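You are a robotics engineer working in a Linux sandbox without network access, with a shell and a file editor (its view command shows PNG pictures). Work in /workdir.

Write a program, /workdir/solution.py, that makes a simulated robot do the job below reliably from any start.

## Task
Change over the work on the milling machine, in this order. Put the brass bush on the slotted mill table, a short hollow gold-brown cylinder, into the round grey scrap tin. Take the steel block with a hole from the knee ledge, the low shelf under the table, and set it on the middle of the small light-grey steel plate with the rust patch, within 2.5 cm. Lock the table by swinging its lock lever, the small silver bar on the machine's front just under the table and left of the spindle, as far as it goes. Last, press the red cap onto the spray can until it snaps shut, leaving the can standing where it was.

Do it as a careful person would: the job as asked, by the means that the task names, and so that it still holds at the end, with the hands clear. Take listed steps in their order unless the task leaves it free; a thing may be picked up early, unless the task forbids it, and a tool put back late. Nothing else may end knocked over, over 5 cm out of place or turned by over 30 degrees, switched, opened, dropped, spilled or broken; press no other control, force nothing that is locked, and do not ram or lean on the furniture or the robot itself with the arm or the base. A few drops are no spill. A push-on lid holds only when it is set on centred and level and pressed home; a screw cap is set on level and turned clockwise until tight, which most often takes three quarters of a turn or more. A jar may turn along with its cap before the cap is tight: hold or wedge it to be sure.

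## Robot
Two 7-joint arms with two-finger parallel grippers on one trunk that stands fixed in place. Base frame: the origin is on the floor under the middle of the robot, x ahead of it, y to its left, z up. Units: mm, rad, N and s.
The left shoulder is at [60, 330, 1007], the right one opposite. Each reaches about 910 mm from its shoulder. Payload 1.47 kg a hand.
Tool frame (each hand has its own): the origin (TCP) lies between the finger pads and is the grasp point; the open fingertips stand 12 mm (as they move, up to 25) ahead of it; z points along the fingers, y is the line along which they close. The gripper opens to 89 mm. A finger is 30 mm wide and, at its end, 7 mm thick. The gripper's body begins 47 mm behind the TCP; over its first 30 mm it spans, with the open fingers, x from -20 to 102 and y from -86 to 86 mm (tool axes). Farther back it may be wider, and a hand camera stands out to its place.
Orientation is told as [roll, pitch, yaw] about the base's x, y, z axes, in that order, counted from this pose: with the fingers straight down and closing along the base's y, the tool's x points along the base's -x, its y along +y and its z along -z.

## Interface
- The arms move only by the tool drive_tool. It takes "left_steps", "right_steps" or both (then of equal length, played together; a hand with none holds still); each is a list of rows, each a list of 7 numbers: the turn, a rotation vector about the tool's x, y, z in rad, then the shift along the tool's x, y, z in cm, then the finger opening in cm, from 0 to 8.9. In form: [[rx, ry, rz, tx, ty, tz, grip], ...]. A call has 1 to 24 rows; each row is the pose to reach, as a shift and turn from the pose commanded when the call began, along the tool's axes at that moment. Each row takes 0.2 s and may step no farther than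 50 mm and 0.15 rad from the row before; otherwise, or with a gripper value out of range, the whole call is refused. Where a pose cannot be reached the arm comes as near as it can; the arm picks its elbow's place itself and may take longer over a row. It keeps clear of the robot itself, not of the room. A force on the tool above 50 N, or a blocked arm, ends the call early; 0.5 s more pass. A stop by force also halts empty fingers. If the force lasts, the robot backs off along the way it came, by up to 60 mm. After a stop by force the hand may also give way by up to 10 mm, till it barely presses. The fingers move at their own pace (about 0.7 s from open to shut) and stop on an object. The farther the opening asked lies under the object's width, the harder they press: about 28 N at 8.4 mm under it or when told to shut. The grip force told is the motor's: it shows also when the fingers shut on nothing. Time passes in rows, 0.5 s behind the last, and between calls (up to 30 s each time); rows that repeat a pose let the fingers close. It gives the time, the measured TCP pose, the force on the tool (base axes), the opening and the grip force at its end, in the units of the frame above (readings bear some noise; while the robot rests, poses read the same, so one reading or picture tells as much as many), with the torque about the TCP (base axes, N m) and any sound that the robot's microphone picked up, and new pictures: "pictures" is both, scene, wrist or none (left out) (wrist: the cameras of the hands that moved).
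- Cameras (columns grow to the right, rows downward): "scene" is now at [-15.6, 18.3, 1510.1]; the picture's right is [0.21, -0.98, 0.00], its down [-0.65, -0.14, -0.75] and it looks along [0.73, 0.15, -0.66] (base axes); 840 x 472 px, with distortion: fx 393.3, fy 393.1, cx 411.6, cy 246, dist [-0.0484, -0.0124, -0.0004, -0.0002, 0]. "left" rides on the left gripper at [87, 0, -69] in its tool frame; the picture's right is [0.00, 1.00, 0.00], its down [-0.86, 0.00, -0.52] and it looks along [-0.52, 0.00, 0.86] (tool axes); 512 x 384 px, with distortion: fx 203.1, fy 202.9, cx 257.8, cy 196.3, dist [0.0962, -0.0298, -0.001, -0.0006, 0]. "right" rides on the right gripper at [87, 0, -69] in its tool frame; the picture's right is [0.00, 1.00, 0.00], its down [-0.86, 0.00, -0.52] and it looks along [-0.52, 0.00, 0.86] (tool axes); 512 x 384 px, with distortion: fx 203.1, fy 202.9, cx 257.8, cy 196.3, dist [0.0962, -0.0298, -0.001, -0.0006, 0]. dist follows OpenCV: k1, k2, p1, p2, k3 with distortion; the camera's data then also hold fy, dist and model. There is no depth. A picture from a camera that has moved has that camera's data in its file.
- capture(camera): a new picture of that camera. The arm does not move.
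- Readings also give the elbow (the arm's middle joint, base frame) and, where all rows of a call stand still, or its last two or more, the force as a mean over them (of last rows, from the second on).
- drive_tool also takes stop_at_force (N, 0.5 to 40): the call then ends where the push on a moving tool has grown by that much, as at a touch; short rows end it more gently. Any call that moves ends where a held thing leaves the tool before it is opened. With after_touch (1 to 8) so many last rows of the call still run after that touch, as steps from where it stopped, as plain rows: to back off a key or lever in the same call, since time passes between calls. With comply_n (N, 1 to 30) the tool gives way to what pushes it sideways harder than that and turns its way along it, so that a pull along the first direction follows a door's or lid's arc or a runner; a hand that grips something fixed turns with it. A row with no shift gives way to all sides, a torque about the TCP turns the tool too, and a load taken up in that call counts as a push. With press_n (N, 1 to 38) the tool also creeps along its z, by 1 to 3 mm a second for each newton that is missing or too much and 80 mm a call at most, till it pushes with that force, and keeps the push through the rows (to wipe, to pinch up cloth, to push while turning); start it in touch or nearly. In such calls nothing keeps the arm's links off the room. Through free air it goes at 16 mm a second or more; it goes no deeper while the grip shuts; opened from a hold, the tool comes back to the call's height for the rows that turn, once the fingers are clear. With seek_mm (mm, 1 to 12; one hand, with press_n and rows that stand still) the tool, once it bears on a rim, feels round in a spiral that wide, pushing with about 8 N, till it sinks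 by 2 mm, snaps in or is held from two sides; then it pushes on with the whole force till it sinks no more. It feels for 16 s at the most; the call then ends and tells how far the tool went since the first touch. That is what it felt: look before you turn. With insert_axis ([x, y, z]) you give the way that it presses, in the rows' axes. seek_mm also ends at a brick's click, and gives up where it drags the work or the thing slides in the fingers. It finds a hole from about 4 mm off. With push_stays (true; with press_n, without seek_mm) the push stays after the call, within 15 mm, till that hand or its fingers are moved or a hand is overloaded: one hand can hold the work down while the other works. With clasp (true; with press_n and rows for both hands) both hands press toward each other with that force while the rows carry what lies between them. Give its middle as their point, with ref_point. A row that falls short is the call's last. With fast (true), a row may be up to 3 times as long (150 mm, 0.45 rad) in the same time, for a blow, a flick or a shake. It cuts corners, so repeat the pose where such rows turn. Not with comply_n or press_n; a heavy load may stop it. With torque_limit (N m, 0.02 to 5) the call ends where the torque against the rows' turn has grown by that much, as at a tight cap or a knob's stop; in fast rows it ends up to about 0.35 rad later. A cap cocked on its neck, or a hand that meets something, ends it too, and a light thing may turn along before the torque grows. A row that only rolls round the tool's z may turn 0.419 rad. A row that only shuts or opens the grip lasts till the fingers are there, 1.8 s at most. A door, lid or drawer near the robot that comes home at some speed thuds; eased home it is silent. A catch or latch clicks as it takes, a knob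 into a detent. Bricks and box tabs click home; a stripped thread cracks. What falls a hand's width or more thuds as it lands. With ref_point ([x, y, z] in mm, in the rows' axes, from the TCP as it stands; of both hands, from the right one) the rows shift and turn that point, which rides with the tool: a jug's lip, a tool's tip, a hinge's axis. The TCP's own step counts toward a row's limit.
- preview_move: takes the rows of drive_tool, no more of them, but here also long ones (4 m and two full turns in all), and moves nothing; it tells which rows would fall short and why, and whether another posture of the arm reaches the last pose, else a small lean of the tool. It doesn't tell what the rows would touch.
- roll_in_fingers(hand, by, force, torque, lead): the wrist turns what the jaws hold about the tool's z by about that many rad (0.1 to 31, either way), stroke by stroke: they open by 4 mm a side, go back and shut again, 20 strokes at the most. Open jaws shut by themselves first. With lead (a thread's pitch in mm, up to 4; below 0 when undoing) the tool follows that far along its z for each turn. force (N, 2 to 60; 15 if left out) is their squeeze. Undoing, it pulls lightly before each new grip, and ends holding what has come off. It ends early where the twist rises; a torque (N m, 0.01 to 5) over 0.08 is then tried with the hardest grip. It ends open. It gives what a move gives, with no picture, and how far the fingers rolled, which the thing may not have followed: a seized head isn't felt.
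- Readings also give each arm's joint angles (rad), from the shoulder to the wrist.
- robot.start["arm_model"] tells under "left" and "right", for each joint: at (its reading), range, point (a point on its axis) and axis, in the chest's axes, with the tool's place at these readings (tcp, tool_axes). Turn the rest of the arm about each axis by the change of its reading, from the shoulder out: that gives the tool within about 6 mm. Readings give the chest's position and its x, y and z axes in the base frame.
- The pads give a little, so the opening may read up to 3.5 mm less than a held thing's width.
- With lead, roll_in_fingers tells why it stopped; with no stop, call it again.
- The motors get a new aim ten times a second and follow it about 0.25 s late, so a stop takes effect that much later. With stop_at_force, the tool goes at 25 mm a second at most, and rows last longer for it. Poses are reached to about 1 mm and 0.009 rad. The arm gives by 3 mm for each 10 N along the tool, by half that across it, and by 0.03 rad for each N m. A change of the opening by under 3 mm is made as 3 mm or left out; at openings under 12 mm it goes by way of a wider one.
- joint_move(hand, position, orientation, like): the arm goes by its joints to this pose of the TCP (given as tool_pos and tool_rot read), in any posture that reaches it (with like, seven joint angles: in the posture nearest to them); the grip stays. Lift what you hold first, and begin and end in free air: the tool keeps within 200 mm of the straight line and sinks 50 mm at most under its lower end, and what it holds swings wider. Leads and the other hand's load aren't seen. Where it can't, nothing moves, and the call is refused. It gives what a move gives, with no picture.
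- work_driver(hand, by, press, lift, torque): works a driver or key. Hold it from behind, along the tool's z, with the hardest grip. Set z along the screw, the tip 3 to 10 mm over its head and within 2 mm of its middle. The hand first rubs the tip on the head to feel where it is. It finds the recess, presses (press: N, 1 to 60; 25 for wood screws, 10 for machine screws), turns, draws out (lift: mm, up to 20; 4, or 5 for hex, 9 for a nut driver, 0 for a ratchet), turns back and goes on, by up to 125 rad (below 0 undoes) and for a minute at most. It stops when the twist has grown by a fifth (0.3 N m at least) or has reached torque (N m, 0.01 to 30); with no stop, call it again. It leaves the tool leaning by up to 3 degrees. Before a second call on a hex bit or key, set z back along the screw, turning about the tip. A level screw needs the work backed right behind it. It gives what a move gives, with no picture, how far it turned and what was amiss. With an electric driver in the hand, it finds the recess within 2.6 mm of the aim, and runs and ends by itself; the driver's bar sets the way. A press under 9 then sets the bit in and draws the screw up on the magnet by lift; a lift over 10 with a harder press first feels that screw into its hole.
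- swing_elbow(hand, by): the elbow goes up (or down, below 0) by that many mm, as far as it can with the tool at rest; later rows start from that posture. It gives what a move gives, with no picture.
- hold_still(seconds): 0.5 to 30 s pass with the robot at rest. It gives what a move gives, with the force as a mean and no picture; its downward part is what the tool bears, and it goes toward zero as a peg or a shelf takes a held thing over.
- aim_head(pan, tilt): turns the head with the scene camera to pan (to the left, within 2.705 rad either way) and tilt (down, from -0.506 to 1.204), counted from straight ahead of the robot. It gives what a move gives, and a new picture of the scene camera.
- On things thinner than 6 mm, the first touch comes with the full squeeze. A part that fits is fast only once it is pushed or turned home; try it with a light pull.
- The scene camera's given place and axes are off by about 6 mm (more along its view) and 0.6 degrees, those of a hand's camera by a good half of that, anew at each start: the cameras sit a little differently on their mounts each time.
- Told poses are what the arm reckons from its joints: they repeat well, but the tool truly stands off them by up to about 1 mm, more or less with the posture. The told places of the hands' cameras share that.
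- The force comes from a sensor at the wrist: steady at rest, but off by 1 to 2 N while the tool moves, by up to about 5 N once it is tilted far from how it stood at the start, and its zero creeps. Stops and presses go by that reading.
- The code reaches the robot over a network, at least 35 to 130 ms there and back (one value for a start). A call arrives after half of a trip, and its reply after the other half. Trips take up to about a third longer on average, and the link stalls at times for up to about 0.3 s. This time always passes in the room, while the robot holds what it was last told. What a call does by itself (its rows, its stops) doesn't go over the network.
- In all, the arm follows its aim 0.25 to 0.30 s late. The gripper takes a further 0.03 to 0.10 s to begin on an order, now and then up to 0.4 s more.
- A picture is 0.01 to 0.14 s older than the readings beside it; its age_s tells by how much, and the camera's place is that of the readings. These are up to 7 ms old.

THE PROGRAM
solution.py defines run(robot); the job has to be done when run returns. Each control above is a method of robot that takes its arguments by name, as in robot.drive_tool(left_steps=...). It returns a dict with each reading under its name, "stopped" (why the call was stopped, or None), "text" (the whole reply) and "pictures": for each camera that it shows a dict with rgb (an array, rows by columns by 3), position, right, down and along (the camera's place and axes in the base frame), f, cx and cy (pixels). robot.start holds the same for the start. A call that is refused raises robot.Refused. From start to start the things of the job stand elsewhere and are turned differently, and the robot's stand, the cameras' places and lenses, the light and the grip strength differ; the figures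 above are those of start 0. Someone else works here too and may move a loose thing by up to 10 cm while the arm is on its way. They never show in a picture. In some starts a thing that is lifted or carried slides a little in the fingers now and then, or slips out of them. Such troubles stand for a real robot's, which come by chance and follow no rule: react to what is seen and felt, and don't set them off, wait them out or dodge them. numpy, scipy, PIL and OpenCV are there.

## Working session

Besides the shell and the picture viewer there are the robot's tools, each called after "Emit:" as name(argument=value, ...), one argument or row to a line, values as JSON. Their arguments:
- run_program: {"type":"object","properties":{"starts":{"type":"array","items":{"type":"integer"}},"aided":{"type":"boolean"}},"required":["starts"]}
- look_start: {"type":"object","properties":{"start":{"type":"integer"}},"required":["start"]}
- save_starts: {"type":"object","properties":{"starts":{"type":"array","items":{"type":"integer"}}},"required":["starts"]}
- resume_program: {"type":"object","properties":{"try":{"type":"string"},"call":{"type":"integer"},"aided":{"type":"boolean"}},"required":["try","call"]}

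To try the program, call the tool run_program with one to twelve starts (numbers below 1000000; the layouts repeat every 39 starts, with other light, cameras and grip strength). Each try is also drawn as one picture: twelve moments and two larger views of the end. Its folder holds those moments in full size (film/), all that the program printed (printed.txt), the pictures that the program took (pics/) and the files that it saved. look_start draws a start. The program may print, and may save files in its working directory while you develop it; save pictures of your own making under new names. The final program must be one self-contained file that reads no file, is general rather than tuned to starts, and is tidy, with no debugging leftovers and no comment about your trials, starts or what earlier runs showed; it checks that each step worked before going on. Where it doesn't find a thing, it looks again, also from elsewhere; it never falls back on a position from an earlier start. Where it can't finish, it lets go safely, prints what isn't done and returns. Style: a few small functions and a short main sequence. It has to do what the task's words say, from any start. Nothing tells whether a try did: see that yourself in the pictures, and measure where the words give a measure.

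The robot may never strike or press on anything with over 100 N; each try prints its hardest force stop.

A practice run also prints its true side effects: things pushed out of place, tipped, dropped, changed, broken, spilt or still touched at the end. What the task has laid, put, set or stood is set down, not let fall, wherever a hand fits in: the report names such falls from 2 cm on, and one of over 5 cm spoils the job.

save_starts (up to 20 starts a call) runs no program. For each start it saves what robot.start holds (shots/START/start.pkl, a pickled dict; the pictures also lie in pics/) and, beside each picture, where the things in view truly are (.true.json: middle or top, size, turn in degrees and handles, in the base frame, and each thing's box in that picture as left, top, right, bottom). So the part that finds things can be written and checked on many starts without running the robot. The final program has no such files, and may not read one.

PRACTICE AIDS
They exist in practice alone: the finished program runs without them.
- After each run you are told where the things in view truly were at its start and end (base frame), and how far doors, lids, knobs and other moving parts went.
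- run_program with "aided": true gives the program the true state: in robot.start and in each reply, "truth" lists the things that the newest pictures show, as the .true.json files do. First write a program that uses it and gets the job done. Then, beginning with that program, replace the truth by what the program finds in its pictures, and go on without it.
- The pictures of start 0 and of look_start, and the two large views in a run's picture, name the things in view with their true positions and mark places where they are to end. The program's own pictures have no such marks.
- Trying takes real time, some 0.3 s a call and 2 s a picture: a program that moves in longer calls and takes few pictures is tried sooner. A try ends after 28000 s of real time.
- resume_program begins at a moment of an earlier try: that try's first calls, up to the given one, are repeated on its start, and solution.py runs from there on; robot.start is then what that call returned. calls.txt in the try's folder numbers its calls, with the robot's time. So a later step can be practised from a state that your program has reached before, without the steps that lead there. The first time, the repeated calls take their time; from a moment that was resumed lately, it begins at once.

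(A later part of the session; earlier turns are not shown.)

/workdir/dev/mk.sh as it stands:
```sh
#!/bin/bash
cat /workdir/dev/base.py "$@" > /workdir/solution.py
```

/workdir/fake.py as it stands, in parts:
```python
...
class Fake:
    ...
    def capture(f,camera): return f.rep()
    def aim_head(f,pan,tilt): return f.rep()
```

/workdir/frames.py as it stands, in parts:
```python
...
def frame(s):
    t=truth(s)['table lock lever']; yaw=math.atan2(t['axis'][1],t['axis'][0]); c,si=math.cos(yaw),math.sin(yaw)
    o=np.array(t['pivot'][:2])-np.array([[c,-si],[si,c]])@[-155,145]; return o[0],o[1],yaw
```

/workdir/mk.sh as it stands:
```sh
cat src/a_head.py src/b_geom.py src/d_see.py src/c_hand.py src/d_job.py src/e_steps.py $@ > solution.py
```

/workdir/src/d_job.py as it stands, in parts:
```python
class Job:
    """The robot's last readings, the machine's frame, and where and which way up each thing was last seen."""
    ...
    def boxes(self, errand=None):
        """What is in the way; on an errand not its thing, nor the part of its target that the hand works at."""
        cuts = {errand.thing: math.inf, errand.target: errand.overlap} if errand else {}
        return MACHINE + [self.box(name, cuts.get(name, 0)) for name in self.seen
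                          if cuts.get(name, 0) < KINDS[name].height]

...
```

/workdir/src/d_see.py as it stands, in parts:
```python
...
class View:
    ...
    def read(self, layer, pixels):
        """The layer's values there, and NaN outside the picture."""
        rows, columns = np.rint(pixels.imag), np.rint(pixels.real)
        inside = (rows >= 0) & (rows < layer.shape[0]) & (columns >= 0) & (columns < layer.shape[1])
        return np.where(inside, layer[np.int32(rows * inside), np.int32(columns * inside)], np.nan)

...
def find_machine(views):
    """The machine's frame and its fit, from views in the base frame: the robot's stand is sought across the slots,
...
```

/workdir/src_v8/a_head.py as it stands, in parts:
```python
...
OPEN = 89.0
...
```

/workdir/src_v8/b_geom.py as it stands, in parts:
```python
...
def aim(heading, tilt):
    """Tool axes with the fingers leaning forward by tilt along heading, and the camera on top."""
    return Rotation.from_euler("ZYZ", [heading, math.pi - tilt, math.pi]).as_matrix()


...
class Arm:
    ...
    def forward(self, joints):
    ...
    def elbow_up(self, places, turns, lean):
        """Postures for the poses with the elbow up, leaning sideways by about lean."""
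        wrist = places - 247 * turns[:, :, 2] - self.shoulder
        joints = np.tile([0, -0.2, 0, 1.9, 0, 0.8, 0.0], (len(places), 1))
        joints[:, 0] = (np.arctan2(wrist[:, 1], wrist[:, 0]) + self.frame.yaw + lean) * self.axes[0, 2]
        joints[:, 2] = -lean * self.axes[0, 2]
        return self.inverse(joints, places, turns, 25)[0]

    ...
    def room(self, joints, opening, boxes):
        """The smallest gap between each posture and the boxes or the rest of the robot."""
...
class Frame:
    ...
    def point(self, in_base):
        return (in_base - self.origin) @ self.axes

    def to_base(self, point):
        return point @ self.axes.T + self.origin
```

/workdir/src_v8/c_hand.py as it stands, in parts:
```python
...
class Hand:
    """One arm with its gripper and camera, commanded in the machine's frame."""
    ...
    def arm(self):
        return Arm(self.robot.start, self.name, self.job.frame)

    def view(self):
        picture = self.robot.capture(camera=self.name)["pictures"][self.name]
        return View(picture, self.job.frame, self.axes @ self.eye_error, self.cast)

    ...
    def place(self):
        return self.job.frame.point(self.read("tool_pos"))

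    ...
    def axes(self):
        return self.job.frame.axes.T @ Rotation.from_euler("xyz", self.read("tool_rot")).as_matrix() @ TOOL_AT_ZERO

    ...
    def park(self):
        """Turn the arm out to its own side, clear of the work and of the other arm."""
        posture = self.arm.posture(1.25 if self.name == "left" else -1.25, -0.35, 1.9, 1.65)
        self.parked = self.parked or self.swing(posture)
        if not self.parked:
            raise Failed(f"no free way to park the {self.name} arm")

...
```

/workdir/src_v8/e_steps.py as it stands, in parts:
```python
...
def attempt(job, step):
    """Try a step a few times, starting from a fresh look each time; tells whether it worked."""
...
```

Emit:
run_program(
  starts=[488],
)

```text
start 488: the program ran to its end; ended at 282 s after 162 calls; force stops 2, the hardest at 50 N; side effects: speed dial was changed; picture: runs/065_start488/film.png
truly, at the start (base frame, mm): blind bush middle [643.0, -298.0, 978.0], turned -135.0 degrees; scrap tin middle [825.0, -264.0, 970.0], turned -48.0 degrees; half-chamfered steel block middle [465.0, -231.0, 746.0], turned -121.0 degrees; steel plate middle [643.0, -298.0, 948.0], turned -135.0 degrees; table lock lever middle [520.0, -286.0, 815.0], turned to 0.0 degrees (shut 0.0, open 70.0); penetrating oil can middle [298.0, -620.0, 1021.0], turned -94.0 degrees; quill middle [534.0, -491.0, 1292.0], slid to -0.0 (shut 0.0, open 60.0); spindle middle [534.0, -491.0, 1168.0], turned to 0.0 degrees (shut 0.0, open 360.0); lid middle [336.0, -520.0, 963.0], turned -135.0 degrees; mill table middle [533.0, -456.0, 911.0], slid to 0.0 (shut -60.0, open 60.0)
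truly, at the end (base frame, mm): blind bush middle [820.0, -266.0, 974.0], turned -130.0 degrees; scrap tin middle [822.0, -265.0, 970.0], turned -48.0 degrees; half-chamfered steel block middle [642.0, -297.0, 974.0], turned -87.0 degrees; steel plate middle [643.0, -298.0, 948.0], turned -135.0 degrees; table lock lever middle [525.0, -282.0, 806.0], turned to 70.0 degrees (shut 0.0, open 70.0); penetrating oil can middle [297.0, -620.0, 1021.0], turned -94.0 degrees; flat file middle [252.0, -783.0, 947.0], turned -139.0 degrees; lid middle [297.0, -620.0, 1093.0], turned -101.0 degrees; right table handwheel middle [137.0, -823.0, 858.0], turned to 0.0 degrees (shut 0.0, open 360.0)
truly, parts that move: table lock lever turns from 0 (shut) to 70 (open) degrees: 0 at the start, 0 to 70 on the way, 70 at the end; quill slides from 0 (shut) to 60 (open) mm: -0 at the start, -0 to -0 on the way, -0 at the end; spindle turns from 0 (shut) to 360 (open) degrees: 0 at the start, 0 to 0 on the way, 0 at the end; mill table slides from -60 (shut) to 60 (open) mm: 0 at the start, 0 to 0 on the way, 0 at the end; saddle lock lever turns from 0 (shut) to 70 (open) degrees: 0 at the start, 0 to 0 on the way, 0 at the end; left table handwheel turns from 0 (shut) to 360 (open) degrees: 0 at the start, 0 to 0 on the way, 0 at the end; saddle slides from -20 (shut) to 40 (open) mm: 0 at the start, 0 to 0 on the way, 0 at the end; orange air gun trigger turns from 0 (shut) to 14 (open) degrees: -0 at the start, -0 to -0 on the way, -0 at the end
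ble<a ->[-186.   86.  775.] aim [-186.   89.  775.] F [ 1. -6.  2.] j4 1.60 
180 l push_home<lock_table<a ->[-186.   87.  775.] aim [-186.   89.  774.] F [ 1. -8.  3.] j4 1.60 
181 l push_home<lock_table<a ->[-186.   88.  774.] aim [-186.   90.  774.] F [  1. -10.   3.] j4 1.60 
182 l push_home<lock_table<a ->[-187.   90.  772.] aim [-186.   91.  773.] F [ -1. -11.   4.] j4 1.60 
182 l push_home<lock_table<a ->[-187.   91.  771.] aim [-187.   93.  771.] F [  1. -14.   3.] j4 1.60 
183 l push_home<lock_table<a ->[-187.   92.  770.] aim [-186.   94.  769.] F [ -0. -14.   4.] j4 1.60 
184 l push_home<lock_table<a ->[-187.   93.  769.] aim [-187.   95.  768.] F [  1. -16.   5.] j4 1.60 
185 l push_home<lock_table<a ->[-187.   95.  768.] aim [-187.   96.  767.] F [  0. -17.   5.] j4 1.60 
186 l push_home<lock_table<a ->[-188.   96.  766.] aim [-187.   98.  766.] F [  1. -18.   5.] j4 1.60 
186 l push_home<lock_table<a ->[-188.   98.  765.] aim [-187.   99.  764.] F [ -0. -19.   7.] j4 1.60 
187 l push_home<lock_table<a ->[-188.   99.  764.] aim [-188.  101.  763.] F [  1. -21.   7.] j4 1.60 
188 l push_home<lock_table<a ->[-188.  101.  763.] aim [-188.  102.  762.] F [ -0. -22.   8.] j4 1.61 
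189 l push_home<lock_table<a ->[-188.  102.  762.] aim [-188.  104.  761.] F [  0. -23.   9.] j4 1.60 
190 l push_home<lock_table<a ->[-189.  105.  760.] aim [-188.  105.  761.] F [  1. -24.   8.] j4 1.61 
190 l push_home<lock_table<a ->[-189.  107.  759.] aim [-189.  108.  758.] F [ -1. -24.  10.] j4 1.61 
191 l push_home<lock_table<a ->[-189.  109.  758.] aim [-189.  110.  758.] F [  3. -27.  10.] j4 1.61 
192 l push_home<lock_table<a ->[-189.  110.  758.] aim [-188.  112.  757.] F [  1. -28.  12.] j4 1.61 
193 l push_home<lock_table<a ->[-189.  110.  758.] aim [-189.  113.  757.] F [ -0. -31.  14.] j4 1.61 
194 l push_home<lock_table<a ->[-189.  109.  758.] aim [-189.   91.  767.] F [ -5. -12.   3.] j4 1.61 
196 l lock_table<attempt<run ->[-215.  122.  755.] aim [-219.  109.  758.] F [-0.  0.  0.] j4 1.72 
197 l lock_table<attempt ->[-254.   93.  827.] aim [-254.   93.  827.] F [-0. -0.  0.] j4 2.00 
198 l withdraw<lock_table ->[-240.  124.  828.] aim [-240.  124.  827.] F [ 0. -0.  0.] j4 1.97 
202 l withdraw<lock_table ->[-240.  124. 1070.] aim [-240.  124. 1070.] F [-0. -0.  0.] j4 2.06 
260 r lower<bring<cap_can ->[ -81. -260. 1107.] aim [ -82. -261. 1083.] F [-1.  1.  2.] j4 2.71 stopped in row 17 (right hand): the force on the tool changed by as much as
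All done.
```

```bash
cd /workdir && sh mk.sh && head -30 runs/065_start488/printed.txt; cat runs/065_start488/calls.txt | awk '{printf "%s %s %s; ",$1,$2,substr($4,1,5)}'
```

```text
73 r lower<bring<scrap_bush ->[ 40. 358. 995.] aim [ 41. 358. 971.] F [-1.  2. -1.] j4 1.21 stopped in row 20 (right hand): the force on the tool changed by as much as
131 r lower<bring<set_block ->[-68. 204. 990.] aim [-67. 204. 961.] F [-0.  0. -2.] j4 2.38 stopped in row 14 (right hand): the force on the tool changed by as much as
161 l grip<lock_table<attemp ->[-240.  124. 1060.] aim [-240.  124. 1059.] F [0. 0. 0.] j4 2.07 
164 l lock_table ->[-240.  123.  847.] aim [-240.  124.  847.] F [ 0. -0. -0.] j4 2.00 
165 l lock_table ->[-255.   93.  847.] aim [-254.   93.  847.] F [-0.  0. -0.] j4 2.02 
169 l lock_table<attempt ->[-181.   90.  847.] aim [-181.   90.  847.] F [ 0. -0.  0.] j4 1.70 
170 l lock_table<attempt<run ->[-182.   88.  839.] aim [-181.   88.  839.] F [-0.  0. -0.] j4 1.69 
171 l lock_table<attempt<run ->[-180.   87.  833.] aim [-181.   88.  829.] F [-0. -1.  4.] j4 1.68 
172 l lock_table<attempt<run ->[-180.   89.  821.] aim [-181.   89.  821.] F [ 1. -1.  5.] j4 1.66 
172 l lock_table<attempt<run ->[-180.   92.  813.] aim [-181.   92.  812.] F [ 2. -2.  4.] j4 1.65 
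173 l lock_table<attempt<run ->[-181.   97.  803.] aim [-181.   97.  804.] F [ 2. -2.  4.] j4 1.65 
174 l lock_table<attempt<run ->[-182.   99.  800.] aim [-181.  102.  797.] F [ 3. -5.  5.] j4 1.65 
175 l lock_table<attempt<run ->[-187.   84.  786.] aim [-185.   79.  793.] F [-0. -0.  0.] j4 1.62 
176 l lock_table<attempt<run ->[-186.   79.  779.] aim [-185.   79.  779.] F [ 0. -0.  0.] j4 1.59 
177 l push_home<lock_table<a ->[-185.   83.  778.] aim [-186.   82.  778.] F [-0. -0.  0.] j4 1.59 
178 l push_home<lock_table<a ->[-185.   86.  776.] aim [-186.   86.  777.] F [-0. -0. -0.] j4 1.60 
178 l push_home<lock_table<a ->[-185.   86.  776.] aim [-185.   89.  775.] F [-1. -2.  1.] j4 1.60 
179 l push_home<lock_table<a ->[-186.   86.  775.] aim [-186.   89.  775.] F [ 1. -6.  2.] j4 1.60 
180 l push_home<lock_table<a ->[-186.   87.  775.] aim [-186.   89.  774.] F [ 1. -8.  3.] j4 1.60 
181 l push_home<lock_table<a ->[-186.   88.  774.] aim [-186.   90.  774.] F [  1. -10.   3.] j4 1.60 
182 l push_home<lock_table<a ->[-187.   90.  772.] aim [-186.   91.  773.] F [ -1. -11.   4.] j4 1.60 
182 l push_home<lock_table<a ->[-187.   91.  771.] aim [-187.   93.  771.] F [  1. -14.   3.] j4 1.60 
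183 l push_home<lock_table<a ->[-187.   92.  770.] aim [-186.   94.  769.] F [ -0. -14.   4.] j4 1.60 
184 l push_home<lock_table<a ->[-187.   93.  769.] aim [-187.   95.  768.] F [  1. -16.   5.] j4 1.60 
185 l push_home<lock_table<a ->[-187.   95.  768.] aim [-187.   96.  767.] F [  0. -17.   5.] j4 1.60 
186 l push_home<lock_table<a ->[-188.   96.  766.] aim [-187.   98.  766.] F [  1. -18.   5.] j4 1.60 
186 l push_home<lock_table<a ->[-188.   98.  765.] aim [-187.   99.  764.] F [ -0. -19.   7.] j4 1.60 
187 l push_home<lock_table<a ->[-188.   99.  764.] aim [-188.  101.  763.] F [  1. -21.   7.] j4 1.60 
188 l push_home<lock_table<a ->[-188.  101.  763.] aim [-188.  102.  762.] F [ -0. -22.   8.] j4 1.61 
189 l push_home<lock_table<a ->[-188.  102.  762.] aim [-188.  104.  761.] F [  0. -23.   9.] j4 1.60 
1 1.8 captu; 2 2.1 captu; 3 9.2 joint; 4 11.2 joint; 5 13.0 joint; 6 16.7 joint; 7 18.7 joint; 8 20.9 joint; 9 22.2 joint; 10 24.0 joint; 11 25.9 joint; 12 27.7 joint; 13 29.3 joint; 14 30.8 drive; 15 30.9 captu; 16 45.5 joint; 17 47.0 joint; 18 48.6 drive; 19 51.0 drive; 20 52.0 drive; 21 52.1 captu; 22 54.0 drive; 23 54.1 captu; 24 55.9 drive; 25 59.0 drive; 26 60.8 drive; 27 61.6 drive; 28 62.8 drive; 29 63.6 drive; 30 63.7 captu; 31 66.6 drive; 32 66.6 captu; 33 67.0 captu; 34 68.2 drive; 35 72.9 drive; 36 79.1 drive; 37 81.1 drive; 38 82.0 drive; 39 84.1 joint; 40 85.9 joint; 41 87.7 drive; 42 87.7 captu; 43 89.9 joint; 44 91.3 drive; 45 91.3 captu; 46 97.7 joint; 47 99.1 drive; 48 99.2 captu; 49 102.5 joint; 50 104.1 drive; 51 107.3 drive; 52 108.3 drive; 53 108.4 captu; 54 110.0 drive; 55 113.1 drive; 56 114.9 drive; 57 115.7 drive; 58 116.5 drive; 59 119.7 drive; 60 119.8 captu; 61 122.2 drive; 62 122.2 captu; 63 124.6 captu; 64 127.2 drive; 65 130.6 drive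; 66 132.2 drive; 67 134.2 drive; 68 135.2 drive; 69 137.2 joint; 70 138.9 joint; 71 140.8 drive; 72 140.9 captu; 73 148.2 joint; 74 149.8 joint; 75 151.4 joint; 76 152.9 joint; 77 154.2 joint; 78 155.9 joint; 79 157.6 joint; 80 159.2 joint; 81 161.2 drive; 82 164.2 drive; 83 165.2 drive; 84 165.3 captu; 85 169.1 drive; 86 169.8 drive; 87 170.7 drive; 88 171.6 drive; 89 172.4 drive; 90 173.2 drive; 91 174.0 drive; 92 175.0 drive; 93 175.8 drive; 94 176.7 drive; 95 177.5 drive; 96 178.3 drive; 97 179.1 drive; 98 180.1 drive; 99 180.8 drive; 100 181.7 drive; 101 182.5 drive; 102 183.3 drive; 103 184.1 drive; 104 184.9 drive; 105 185.7 drive; 106 186.5 drive; 107 187.3 drive; 108 188.1 drive; 109 188.9 drive; 110 189.7 drive; 111 190.5 drive; 112 191.3 drive; 113 192.1 drive; 114 192.9 drive; 115 193.9 drive; 116 195.6 drive; 117 197.1 drive; 118 197.2 captu; 119 198.5 drive; 120 201.7 drive; 121 203.7 joint; 122 206.1 joint; 123 207.8 joint; 124 209.4 joint; 125 211.0 joint; 126 216.1 joint; 127 217.5 drive; 128 217.6 captu; 129 226.7 joint; 130 228.6 joint; 131 230.4 joint; 132 233.4 joint; 133 234.7 joint; 134 236.1 drive; 135 237.8 drive; 136 240.0 drive; 137 240.1 captu; 138 241.4 drive; 139 244.6 drive; 140 246.9 drive; 141 247.7 drive; 142 250.1 drive; 143 250.9 drive; 144 251.0 captu; 145 253.4 drive; 146 253.5 captu; 147 254.0 captu; 148 255.8 drive; 149 259.8 drive; 150 261.2 drive; 151 262.6 drive; 152 264.0 drive; 153 265.6 drive; 154 267.6 drive; 155 271.2 joint; 156 272.6 drive; 157 272.6 captu; 158 274.4 joint; 159 276.4 joint; 160 278.4 joint; 161 280.2 joint; 162 281.5 joint; 
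```

View /workdir/runs/065_start488/film.png

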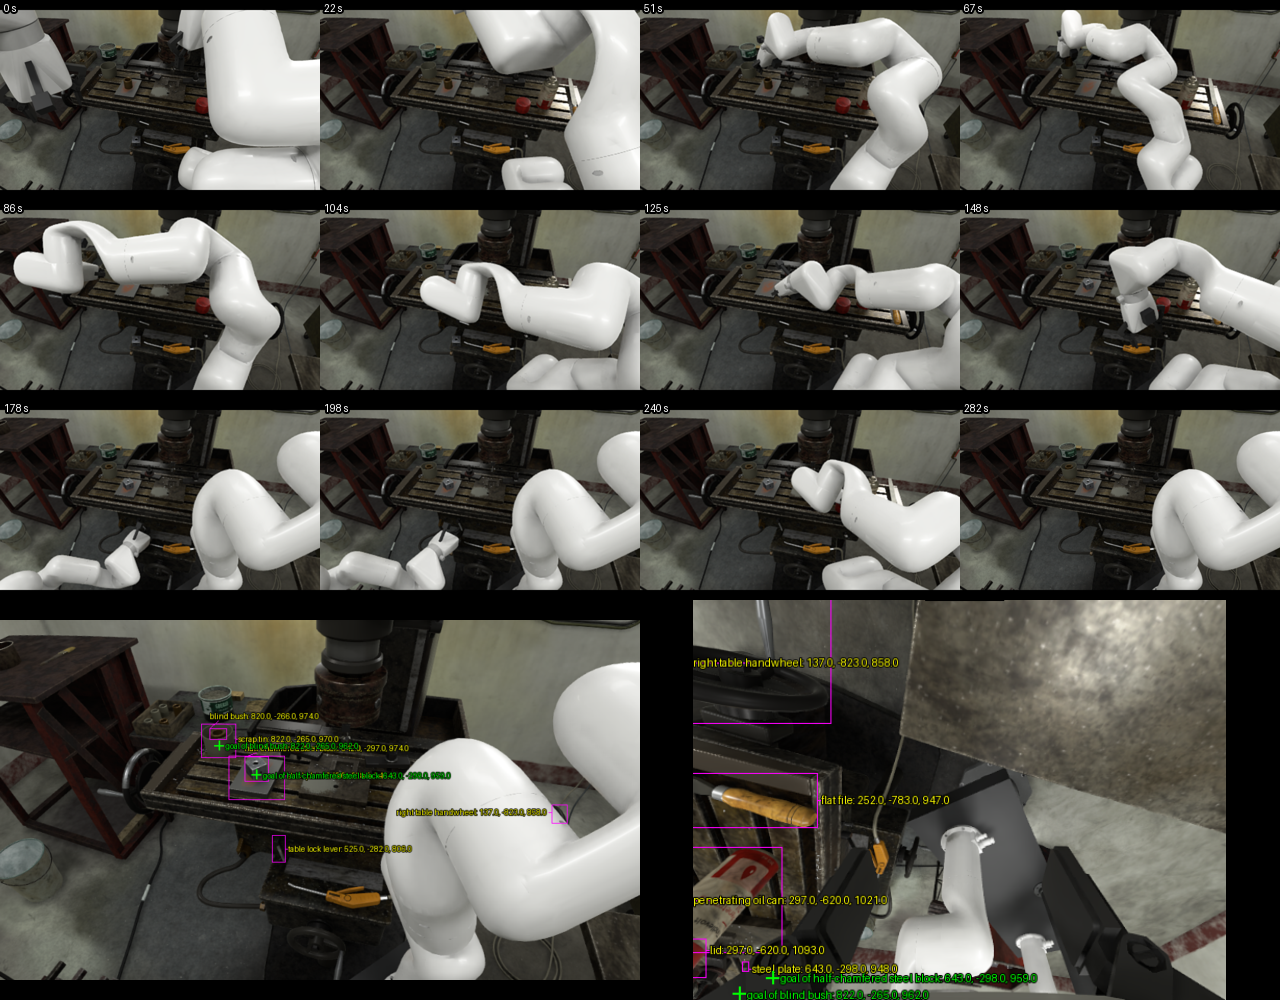

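```bash
cd /workdir && cat > dev/hops.py <<'E'


np.set_printoptions(suppress=True, linewidth=200, precision=2)
_hop=Hand.hop
def hop(self,joints):
    j0=self.read('joint angles')
    try: _hop(self,joints)
    except Exception as e:
        print('   EXC',str(e)[:200]); raise
    finally:
        j=self.read('joint angles'); P=self.arm.forward(j[None])[2][0]
        way=np.linspace(j0,joints,11)
        print(f"{self.job.reply['clock']:.0f} {self.name[0]} {j0} -> {j} off {abs(j-joints).max():.2f} tcp {self.place.round()} wrist {P[5].round()} elbow {P[3].round()} room {self.arm.room(way,OPEN,self.job.boxes()).round()}")
Hand.hop=hop
def run(robot):
    job=Job(robot)
    attempt(job,find_work); print(job.frame.origin, job.frame.yaw)
    robot.aim_head(pan=-0.75,tilt=0.1)
E
sh mk.sh dev/hops.py
```

```text
(no output)
```

Emit:
run_program(
  starts=[488],
)

```text
start 488: the program ran to its end; ended at 17 s after 7 calls; force stops 1, the hardest at 50 N; side effects: mains switch is still touched; picture: runs/066_start488/film.png
truly, at the start (base frame, mm): blind bush middle [643.0, -298.0, 978.0], turned -135.0 degrees; scrap tin middle [825.0, -264.0, 970.0], turned -48.0 degrees; half-chamfered steel block middle [465.0, -231.0, 746.0], turned -121.0 degrees; steel plate middle [643.0, -298.0, 948.0], turned -135.0 degrees; table lock lever middle [520.0, -286.0, 815.0], turned to 0.0 degrees (shut 0.0, open 70.0); penetrating oil can middle [298.0, -620.0, 1021.0], turned -94.0 degrees; quill middle [534.0, -491.0, 1292.0], slid to -0.0 (shut 0.0, open 60.0); spindle middle [534.0, -491.0, 1168.0], turned to 0.0 degrees (shut 0.0, open 360.0); lid middle [336.0, -520.0, 963.0], turned -135.0 degrees; mill table middle [533.0, -456.0, 911.0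], slid to 0.0 (shut -60.0, open 60.0)
truly, at the end (base frame, mm): blind bush middle [643.0, -298.0, 978.0], turned -135.0 degrees; scrap tin middle [825.0, -264.0, 970.0], turned -48.0 degrees; half-chamfered steel block middle [465.0, -231.0, 746.0], turned -121.0 degrees; steel plate middle [643.0, -298.0, 948.0], turned -135.0 degrees; table lock lever middle [520.0, -286.0, 815.0], turned to 0.0 degrees (shut 0.0, open 70.0); mains switch middle [377.0, -412.0, 1422.0], turned to 90.0 degrees (shut 0.0, open 90.0); speed dial middle [377.0, -412.0, 1475.0], turned to 0.0 degrees (shut -50.0, open 50.0); stop button middle [358.0, -436.0, 1540.0], slid to -0.0 (shut 0.0, open 5.0); start button middle [400.0, -393.0, 1540.0], slid to -0.0 (shut 0.0, open 5.0); quill lock lever middle [421.0, -560.0, 1332.0], turned to 0.0 degrees (shut 0.0, open 80.0); quill middle [534.0, -491.0, 1292.0], slid to -0.0 (shut 0.0, open 60.0); spindle middle [534.0, -491.0, 1168.0], turned to 0.0 degrees (shut 0.0, open 360.0); feed lever middle [170.0, -661.0, 1587.0], turned to -0.0 degrees (shut 0.0, open 66.0)
truly, parts that move: table lock lever turns from 0 (shut) to 70 (open) degrees: 0 at the start, 0 to 0 on the way, 0 at the end; quill slides from 0 (shut) to 60 (open) mm: -0 at the start, -0 to -0 on the way, -0 at the end; spindle turns from 0 (shut) to 360 (open) degrees: 0 at the start, 0 to 0 on the way, 0 at the end; mill table slides from -60 (shut) to 60 (open) mm: 0 at the start, 0 to 0 on the way, 0 at the end; saddle lock lever turns from 0 (shut) to 70 (open) degrees: 0 at the start, 0 to 0 on the way, 0 at the end; mains switch turns from 0 (shut) to 90 (open) degrees: 90 at the start, 90 to 90 on the way, 90 at the end; speed dial turns from -50 (shut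) to 50 (open) degrees: 0 at the start, 0 to 0 on the way, 0 at the end; stop button slides from 0 (shut) to 5 (open) mm: -0 at the start, -0 to -0 on the way, -0 at the end
8 l [ 0.86 -0.01  0.05  1.24  0.    1.91 -2.23] -> [ 0.23 -0.18 -0.01  1.57 -0.    1.78 -1.11] off 0.04 tcp [-585.  452. 1194.] wrist [-643.  415. 1442.] elbow [-917.  243. 1305.] room [179. 188. 198. 206. 215. 222. 225. 227. 228. 228. 228.]
10 l [ 0.23 -0.18 -0.01  1.57 -0.    1.78 -1.11] -> [-0.45 -0.35 -0.01  1.9  -0.    1.65  0.  ] off 0.02 tcp [-806.  576. 1134.] wrist [-826.  518. 1385.] elbow [-934.  195. 1300.] room [229. 228. 227. 224. 222. 218. 214. 210. 205. 199. 194.]
12 r [-0.99 -0.67  0.36  1.67  0.26  2.1   2.57] -> [-0.26 -1.09  0.08  2.16 -0.27  1.68  1.76] off 0.50 tcp [-264. -168. 1234.] wrist [-442. -185. 1421.] elbow [-657. -339. 1189.] room [38. 51. 55. 55. 51. 46. 42. 40. 39. 39. 41.]
   EXC the right arm was stopped (stopped (right hand): the force on the tool passed its limit at 50 N (the readings are from after the stop); the commanded pose is now the measured one)
15 r [-0.26 -1.09  0.08  2.16 -0.27  1.68  1.76] -> [-0.62 -1.15  0.02  2.44 -1.83 -0.13  0.78] off 1.59 tcp [-179.  -65. 1381.] wrist [-391. -208. 1344.] elbow [-694. -263. 1175.] room [ 72.  78.  84.  92. 101. 110. 121. 124. 119. 112. 105.]
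[ 537.6  -489.01    0.  ] -0.7832500000000033
```

```bash
cd /workdir && cat > dev/hops.py <<'E'


np.set_printoptions(suppress=True, linewidth=200, precision=2)
_hop=Hand.hop
def hop(self,joints):
    j0=self.read('joint angles')
    try: _hop(self,joints)
    except Exception as e:
        print('   EXC',str(e)[:200]); raise
    finally:
        j=self.read('joint angles'); way=np.linspace(j0,joints,11); T,_,P,_=self.arm.forward(way)
        if abs(j-joints).max()>0.15:
            print(f"{self.job.reply['clock']:.0f} {self.name[0]} {j0} -> {joints} got {j} tcp {self.place.round()} room {self.arm.room(way,OPEN,self.job.boxes()).round()}")
            print('   planned tcp',self.job.frame.to_base(T[::2]).round().tolist(),'elbow',self.job.frame.to_base(P[[0,-1],3]).round().tolist(),'wrist',self.job.frame.to_base(P[[0,-1],5]).round().tolist())
            print('   ',[l for l in self.job.reply['text'].splitlines() if not l.startswith(('left','right','chest','clock','head'))])
Hand.hop=hop
def run(robot):
    job=Job(robot)
    attempt(job,find_work)
E
sh mk.sh dev/hops.py; grep -n "joint_move" runs/062_start4*/calls.txt | wc -l; cat kin.py | head -60
```

```text
444
import numpy as np, pickle
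from scipy.spatial.transform import Rotation as Rot
R0=np.diag([-1.,1.,-1.])
def rmat(rpy): return Rot.from_euler('xyz',rpy).as_matrix()@R0
def orient(yaw=0.,tilt=0.,spin=0.):
    return Rot.from_euler('z',yaw).as_matrix()@Rot.from_euler('y',-tilt).as_matrix()@R0@Rot.from_euler('z',spin).as_matrix()
def rod(a,t):
    K=np.array([[0,-a[2],a[1]],[a[2],0,-a[0]],[-a[1],a[0],0]]); return np.eye(3)+np.sin(t)*K+(1-np.cos(t))*K@K
class Arm:
    def __init__(s,start,h):
        m=start['arm_model'][h]; s.at=np.array(m['at']); s.rng=np.array(m['range']); o=np.array(start['chest position'])
        s.pt=np.array(m['point'])+o; s.ax=np.array(m['axis']); s.ax/=np.linalg.norm(s.ax,axis=1,keepdims=True); s.tcp=np.array(m['tcp'])+o; s.T=np.array(m['tool_axes']).T
    def fk(s,q):
        R=np.eye(3); t=np.zeros(3); P=[]; A=[]
        for i in range(7):
            P.append(R@s.pt[i]+t); A.append(R@s.ax[i])
            Ri=rod(s.ax[i],q[i]-s.at[i]); t=R@(s.pt[i]-Ri@s.pt[i])+t; R=R@Ri
        return R@s.tcp+t,R@s.T,np.array(P),np.array(A)
    def ik(s,p,R,q,it=100,pref=None):
        q=np.array(q,float)
        for k in range(it):
            p0,Rc,P,A=s.fk(q)
            e=np.r_[(p-p0)/300,Rot.from_matrix(R@Rc.T).as_rotvec()]
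            if np.linalg.norm(e)<1e-3 and (pref is None or k>30): return q,True
            J=np.vstack([np.cross(A,p0-P).T/300,A.T])
            Ji=J.T@np.linalg.inv(J@J.T+1e-3*np.eye(6))
            dq=Ji@e
            if pref is not None and k<=30: dq+=(np.eye(7)-Ji@J)@(pref-q)*0.2
            dq*=min(1,0.3/np.abs(dq).max())
            q=np.clip(q+dq,s.rng[:,0]+.02,s.rng[:,1]-.02)
        return q,False
```

Emit:
run_program(
  starts=[488],
)

```text
start 488: the program ran to its end; ended at 22 s after 9 calls; force stops 0; side effects: none; picture: runs/067_start488/film.png
truly, at the start (base frame, mm): blind bush middle [643.0, -298.0, 978.0], turned -135.0 degrees; scrap tin middle [825.0, -264.0, 970.0], turned -48.0 degrees; half-chamfered steel block middle [465.0, -231.0, 746.0], turned -121.0 degrees; steel plate middle [643.0, -298.0, 948.0], turned -135.0 degrees; table lock lever middle [520.0, -286.0, 815.0], turned to 0.0 degrees (shut 0.0, open 70.0); penetrating oil can middle [298.0, -620.0, 1021.0], turned -94.0 degrees; quill middle [534.0, -491.0, 1292.0], slid to -0.0 (shut 0.0, open 60.0); spindle middle [534.0, -491.0, 1168.0], turned to 0.0 degrees (shut 0.0, open 360.0); lid middle [336.0, -520.0, 963.0], turned -135.0 degrees; mill table middle [533.0, -456.0, 911.0], slid to 0.0 (shut -60.0, open 60.0)
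truly, at the end (base frame, mm): blind bush middle [643.0, -298.0, 978.0], turned -135.0 degrees; scrap tin middle [825.0, -264.0, 970.0], turned -48.0 degrees; half-chamfered steel block middle [465.0, -231.0, 746.0], turned -121.0 degrees; steel plate middle [643.0, -298.0, 948.0], turned -135.0 degrees; table lock lever middle [520.0, -286.0, 815.0], turned to 0.0 degrees (shut 0.0, open 70.0); penetrating oil can middle [298.0, -620.0, 1021.0], turned -94.0 degrees; quill lock lever middle [421.0, -560.0, 1332.0], turned to 0.0 degrees (shut 0.0, open 80.0); lid middle [336.0, -520.0, 963.0], turned -135.0 degrees; spindle middle [534.0, -491.0, 1168.0], turned to 0.0 degrees (shut 0.0, open 360.0); quill middle [534.0, -491.0, 1292.0], slid to -0.0 (shut 0.0, open 60.0); flat file middle [252.0, -783.0, 947.0], turned -139.0 degrees; saddle lock lever middle [277.0, -520.0, 805.0], turned to 0.0 degrees (shut 0.0, open 70.0); mill table middle [533.0, -456.0, 911.0], slid to 0.0 (shut -60.0, open 60.0)
truly, parts that move: table lock lever turns from 0 (shut) to 70 (open) degrees: 0 at the start, 0 to 0 on the way, 0 at the end; quill slides from 0 (shut) to 60 (open) mm: -0 at the start, -0 to -0 on the way, -0 at the end; spindle turns from 0 (shut) to 360 (open) degrees: 0 at the start, 0 to 0 on the way, 0 at the end; mill table slides from -60 (shut) to 60 (open) mm: 0 at the start, 0 to 0 on the way, 0 at the end; saddle lock lever turns from 0 (shut) to 70 (open) degrees: 0 at the start, 0 to 0 on the way, 0 at the end; orange air gun trigger turns from 0 (shut) to 14 (open) degrees: -0 at the start, -0 to -0 on the way, -0 at the end; saddle slides from -20 (shut) to 40 (open) mm: 0 at the start, 0 to 0 on the way, 0 at the end; quill lock lever turns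 from 0 (shut) to 80 (open) degrees: 0 at the start, 0 to 0 on the way, 0 at the end
21 r [-0.07 -0.99 -0.2   2.41  0.03  1.97 -0.13] -> [-0.64 -1.62 -0.01  2.68 -0.14  1.13  0.14] got [-1.56 -1.07 -0.02  2.29 -2.49 -1.23  2.34] tcp [-240. -219. 1200.] room [ 36.  49.  63.  77.  90. 101. 108. 103. 107.  90.  73.]
   planned tcp [[181.0, -357.0, 1079.0], [203.0, -380.0, 1084.0], [219.0, -407.0, 1099.0], [226.0, -435.0, 1125.0], [223.0, -460.0, 1160.0], [211.0, -477.0, 1200.0]] elbow [[-156.0, -324.0, 1212.0], [-178.0, -155.0, 1044.0]] wrist [[164.0, -404.0, 1333.0], [30.0, -311.0, 1280.0]]
    []
```

```bash
cd /workdir && cat > dev/probe.py <<'E'


np.set_printoptions(suppress=True, linewidth=200, precision=2)
def run(robot):
    job=Job(robot)
    job.frame,_=find_machine([hand.view() for hand in job.hands])
    L,R=job.hands
    L.park(); R.park()
    def go(h,q,tag=''):
        q=np.array(q,float)
        try: h.hop(q)
        except Exception as e: print(q,'EXC',str(e)[:150]); return False
        j=h.read('joint angles'); T,_,P,_=h.arm.forward(q[None])
        print(q,'off %.2f'%abs(j-q).max(), j if abs(j-q).max()>.1 else '', 'elbow',job.frame.to_base(P[0,3]).round(),'tcp',job.frame.to_base(T[0]).round())
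        return abs(j-q).max()<.15
    home=R.read('joint angles'); print(home, R.arm.axes[0])
    for q1 in (0.3,0,-0.3,-0.64,-0.9):
        base=np.array([q1,-0.75,0,2.15,0,1.8,0]); go(R,base)
        for q2,q4,q6 in((-1.0,2.4,1.6),(-1.2,2.5,1.4),(-1.4,2.6,1.3),(-1.62,2.68,1.13)):
            if not go(R,[q1,q2,0,q4,0,q6,0]): break
        go(R,base)
    # look at the robot with the left hand
    for p in ((330,330,1250),):
        pl=job.frame.point(np.array(p,float)); ax=aim(-2.5-job.frame.yaw,1.2)
        q=L.arm.elbow_up(pl[None],ax[None],np.array([0.]))[0]
        go(L,q); robot.capture(camera='left')
E
sh mk.sh dev/probe.py
```

```text
(no output)
```

Emit:
run_program(
  starts=[6],
)

```text
start 6: the program ran to its end; ended at 87 s after 41 calls; force stops 0; side effects: none; picture: runs/068_start6/film.png
truly, at the start (base frame, mm): blind bush middle [715.0, 246.0, 978.0], turned -90.0 degrees; scrap tin middle [735.0, 395.0, 970.0], turned -180.0 degrees; half-chamfered steel block middle [584.0, 166.0, 747.0], turned -88.0 degrees; steel plate middle [715.0, 246.0, 948.0], turned -90.0 degrees; table lock lever middle [620.0, 165.0, 815.0], turned to 0.0 degrees (shut 0.0, open 70.0); penetrating oil can middle [759.0, -216.0, 1021.0], turned 97.0 degrees; mains switch middle [608.0, -25.0, 1422.0], turned to 90.0 degrees (shut 0.0, open 90.0); speed dial middle [608.0, -25.0, 1475.0], turned to 0.0 degrees (shut -50.0, open 50.0); lid middle [655.0, -130.0, 963.0], turned -90.0 degrees; quill lock lever middle [743.0, -98.0, 1332.0], turned to 0.0 degrees (shut 0.0, open 80.0); spindle middle [775.0, 30.0, 1168.0], turned to 0.0 degrees (shut 0.0, open 360.0); quill middle [775.0, 30.0, 1292.0], slid to -0.0 (shut 0.0, open 60.0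)
truly, at the end (base frame, mm): blind bush middle [715.0, 246.0, 978.0], turned -90.0 degrees; scrap tin middle [735.0, 395.0, 970.0], turned -180.0 degrees; half-chamfered steel block middle [584.0, 166.0, 747.0], turned -88.0 degrees; steel plate middle [715.0, 246.0, 948.0], turned -90.0 degrees; table lock lever middle [620.0, 165.0, 815.0], turned to 0.0 degrees (shut 0.0, open 70.0); penetrating oil can middle [759.0, -216.0, 1021.0], turned 97.0 degrees; raw steel block middle [335.0, -840.0, 922.0], turned -98.0 degrees
truly, parts that move: table lock lever turns from 0 (shut) to 70 (open) degrees: 0 at the start, 0 to 0 on the way, 0 at the end; mains switch turns from 0 (shut) to 90 (open) degrees: 90 at the start, 90 to 90 on the way, 90 at the end; speed dial turns from -50 (shut) to 50 (open) degrees: 0 at the start, 0 to 0 on the way, 0 at the end; quill lock lever turns from 0 (shut) to 80 (open) degrees: 0 at the start, 0 to 0 on the way, 0 at the end; spindle turns from 0 (shut) to 360 (open) degrees: 0 at the start, 0 to 0 on the way, 0 at the end; quill slides from 0 (shut) to 60 (open) mm: -0 at the start, -0 to -0 on the way, -0 at the end
00  elbow [-158. -330. 1210.] tcp [ 276. -330. 1110.]
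[ 0.  -1.2  0.   2.5  0.   1.4  0. ] off 0.00  elbow [-194. -330. 1162.] tcp [ 289. -330. 1138.]
[ 0.  -1.4  0.   2.6  0.   1.3  0. ] off 0.00  elbow [-220. -330. 1109.] tcp [ 280. -330. 1153.]
[ 0.   -1.62  0.    2.68  0.    1.13  0.  ] off 2.42 [-0.9  -1.06 -0.02  2.31 -2.42 -1.29  2.23] elbow [-235. -330. 1045.] tcp [ 271. -330. 1199.]
[ 0.   -0.75  0.    2.15  0.    1.8   0.  ] off 0.01  elbow [-101. -330. 1257.] tcp [ 284. -330. 1141.]
[-0.3  -0.75  0.    2.15  0.    1.8   0.  ] off 0.01  elbow [ -94. -282. 1257.] tcp [ 274. -396. 1141.]
[-0.3 -1.   0.   2.4  0.   1.6  0. ] off 0.01  elbow [-149. -266. 1210.] tcp [ 267. -394. 1110.]
[-0.3 -1.2  0.   2.5  0.   1.4  0. ] off 0.00  elbow [-183. -255. 1162.] tcp [ 279. -398. 1138.]
[-0.3 -1.4  0.   2.6  0.   1.3  0. ] off 0.00  elbow [-207. -247. 1109.] tcp [ 270. -395. 1153.]
[-0.3  -1.62  0.    2.68  0.    1.13  0.  ] off 2.44 [-1.17 -1.06 -0.02  2.3  -2.44 -1.27  2.27] elbow [-222. -243. 1045.] tcp [ 261. -392. 1199.]
[-0.3  -0.75  0.    2.15  0.    1.8   0.  ] off 0.00  elbow [ -94. -282. 1257.] tcp [ 274. -396. 1141.]
[-0.64 -0.75  0.    2.15  0.    1.8   0.  ] off 0.02  elbow [ -69. -234. 1257.] tcp [ 240. -464. 1141.]
[-0.64 -1.    0.    2.4   0.    1.6   0.  ] off 0.02  elbow [-115. -200. 1210.] tcp [ 233. -459. 1110.]
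[-0.64 -1.2   0.    2.5   0.    1.4   0.  ] off 0.01  elbow [-144. -178. 1162.] tcp [ 244. -467. 1138.]
[-0.64 -1.4   0.    2.6   0.    1.3   0.  ] off 0.01  elbow [-165. -163. 1109.] tcp [ 236. -461. 1153.]
[-0.64 -1.62  0.    2.68  0.    1.13  0.  ] EXC it found no way there; nothing moved
[-0.64 -0.75  0.    2.15  0.    1.8   0.  ] off 0.02  elbow [ -69. -234. 1257.] tcp [ 240. -464. 1141.]
[-0.9  -0.75  0.    2.15  0.    1.8   0.  ] off 0.01  elbow [ -40. -204. 1257.] tcp [ 200. -506. 1141.]
[-0.9 -1.   0.   2.4  0.   1.6  0. ] off 0.02  elbow [ -76. -159. 1210.] tcp [ 194. -499. 1110.]
[-0.9 -1.2  0.   2.5  0.   1.4  0. ] off 0.02  elbow [ -98. -131. 1162.] tcp [ 203. -510. 1138.]
[-0.9 -1.4  0.   2.6  0.   1.3  0. ] off 0.02  elbow [-114. -111. 1109.] tcp [ 197. -502. 1153.]
[-0.9  -1.62  0.    2.68  0.    1.13  0.  ] off 2.45 [-1.76 -1.06 -0.02  2.29 -2.45 -1.26  2.28] elbow [-124.  -99. 1045.] tcp [ 191. -495. 1199.]
[-0.9  -0.75  0.    2.15  0.    1.8   0.  ] off 0.02  elbow [ -40. -204. 1257.] tcp [ 200. -506. 1141.]
[ 0.2   0.24 -0.72  1.26  0.68  2.85 -2.58] off 0.02  elbow [ 173.  342. 1282.] tcp [ 330.  330. 1250.]
```

```bash
cd /workdir && cat > dev/probe.py <<'E'


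np.set_printoptions(suppress=True, linewidth=200, precision=2)
def run(robot):
    job=Job(robot)
    job.frame,_=find_machine([hand.view() for hand in job.hands])
    L,R=job.hands
    L.park(); R.park()
    def go(h,q):
        q=np.array(q,float)
        try: h.hop(q)
        except Exception as e: return 'X' if 'stopped' not in str(e) else 'S'
        j=h.read('joint angles'); off=abs(j-q).max()
        return '.' if off<.1 else '%.1f'%off
    base=np.array([-0.4,-0.9,0,2.2,0,1.5,0]); go(L,base)
    for q6 in (0.6,1.2,1.8):
      print('q6',q6)
      for q2 in (-1.2,-1.35,-1.45,-1.55,-1.65,-1.8):
        row=[]
        for q4 in (1.7,2.0,2.3,2.6,2.8):
            q=np.array([-0.4,q2,0,q4,0,q6,0]); r=go(L,q); T,_,P,_=L.arm.forward(q[None])
            w=job.frame.to_base(P[0,5])-[60,330,0]
            row.append(f'{r:>4}({w[0]*np.cos(.4)+w[1]*np.sin(.4):4.0f})'); 
            if r!='.': go(L,base)
        print(q2,*row); go(L,base)
E
sh mk.sh dev/probe.py
```

```text
(no output)
```

Emit:
run_program(
  starts=[6],
)

```text
start 6: the program ran to its end; ended at 536 s after 190 calls; force stops 0; side effects: none; picture: runs/069_start6/film.png
truly, at the start (base frame, mm): blind bush middle [715.0, 246.0, 978.0], turned -90.0 degrees; scrap tin middle [735.0, 395.0, 970.0], turned -180.0 degrees; half-chamfered steel block middle [584.0, 166.0, 747.0], turned -88.0 degrees; steel plate middle [715.0, 246.0, 948.0], turned -90.0 degrees; table lock lever middle [620.0, 165.0, 815.0], turned to 0.0 degrees (shut 0.0, open 70.0); penetrating oil can middle [759.0, -216.0, 1021.0], turned 97.0 degrees; mains switch middle [608.0, -25.0, 1422.0], turned to 90.0 degrees (shut 0.0, open 90.0); speed dial middle [608.0, -25.0, 1475.0], turned to 0.0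 degrees (shut -50.0, open 50.0); lid middle [655.0, -130.0, 963.0], turned -90.0 degrees; quill lock lever middle [743.0, -98.0, 1332.0], turned to 0.0 degrees (shut 0.0, open 80.0); spindle middle [775.0, 30.0, 1168.0], turned to 0.0 degrees (shut 0.0, open 360.0); quill middle [775.0, 30.0, 1292.0], slid to -0.0 (shut 0.0, open 60.0)
truly, at the end (base frame, mm): blind bush middle [715.0, 246.0, 978.0], turned -90.0 degrees; scrap tin middle [735.0, 395.0, 970.0], turned -180.0 degrees; half-chamfered steel block middle [584.0, 166.0, 747.0], turned -88.0 degrees; steel plate middle [715.0, 246.0, 948.0], turned -90.0 degrees; table lock lever middle [620.0, 165.0, 815.0], turned to 0.0 degrees (shut 0.0, open 70.0); penetrating oil can middle [759.0, -216.0, 1021.0], turned 97.0 degrees; green tray middle [100.0, -920.0, 914.0], turned -89.0 degrees; raw steel block middle [423.0, -840.0, 922.0], turned -89.0 degrees; plug gauge middle [-76.0, -849.0, 908.0], turned -75.0 degrees; red tray middle [380.0, -920.0, 914.0], turned -91.0 degrees
truly, parts that move: table lock lever turns from 0 (shut) to 70 (open) degrees: 0 at the start, 0 to 0 on the way, 0 at the end; mains switch turns from 0 (shut) to 90 (open) degrees: 90 at the start, 90 to 90 on the way, 90 at the end; speed dial turns from -50 (shut) to 50 (open) degrees: 0 at the start, 0 to 0 on the way, 0 at the end; quill lock lever turns from 0 (shut) to 80 (open) degrees: 0 at the start, 0 to 0 on the way, 0 at the end; spindle turns from 0 (shut) to 360 (open) degrees: 0 at the start, 0 to 0 on the way, 0 at the end; quill slides from 0 (shut) to 60 (open) mm: -0 at the start, -0 to -0 on the way, -0 at the end
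q6 0.6
-1.2  0.8(-158)  1.4( -62)  2.3(  16)  2.1(  70)    .(  90)
-1.35  1.8(-230)  1.6(-129)  2.2( -41)  2.1(  26)  2.1(  56)
-1.45    X(-275)  1.7(-172)  2.2( -78)  2.1(  -4)  2.1(  33)
-1.55    X(-317)  1.9(-213)  2.2(-115)  2.0( -33)  2.0(   9)
-1.65  2.2(-357)  2.0(-252)  2.3(-151)  2.0( -63)  2.0( -15)
-1.8    X(-409)  2.5(-305)  1.8(-201)  2.0(-106)  2.1( -51)
q6 1.2
-1.2  0.7(-158)  1.2( -62)  2.6(  16)    .(  70)    .(  90)
-1.35  1.0(-230)  2.0(-129)  2.6( -41)  2.5(  26)    .(  56)
-1.45  1.5(-275)    .(-172)    .( -78)    .(  -4)    .(  33)
-1.55  1.6(-317)  2.3(-213)  2.1(-115)  2.5( -33)  2.5(   9)
-1.65  1.7(-357)  1.7(-252)  2.1(-151)  2.5( -63)  2.5( -15)
-1.8  1.9(-409)  1.9(-305)  2.0(-201)  2.7(-106)  2.5( -51)
q6 1.8
-1.2  0.6(-158)  2.0( -62)    .(  16)    .(  70)    .(  90)
-1.35  1.0(-230)  1.6(-129)  3.5( -41)    .(  26)    .(  56)
-1.45  1.5(-275)  2.0(-172)  3.5( -78)    .(  -4)    .(  33)
-1.55  1.5(-317)  1.9(-213)  2.7(-115)    .( -33)    .(   9)
-1.65  1.5(-357)  1.6(-252)  2.7(-151)  3.3( -63)    .( -15)
-1.8  1.4(-409)  1.7(-305)  2.8(-201)  2.5(-106)    X( -51)
```

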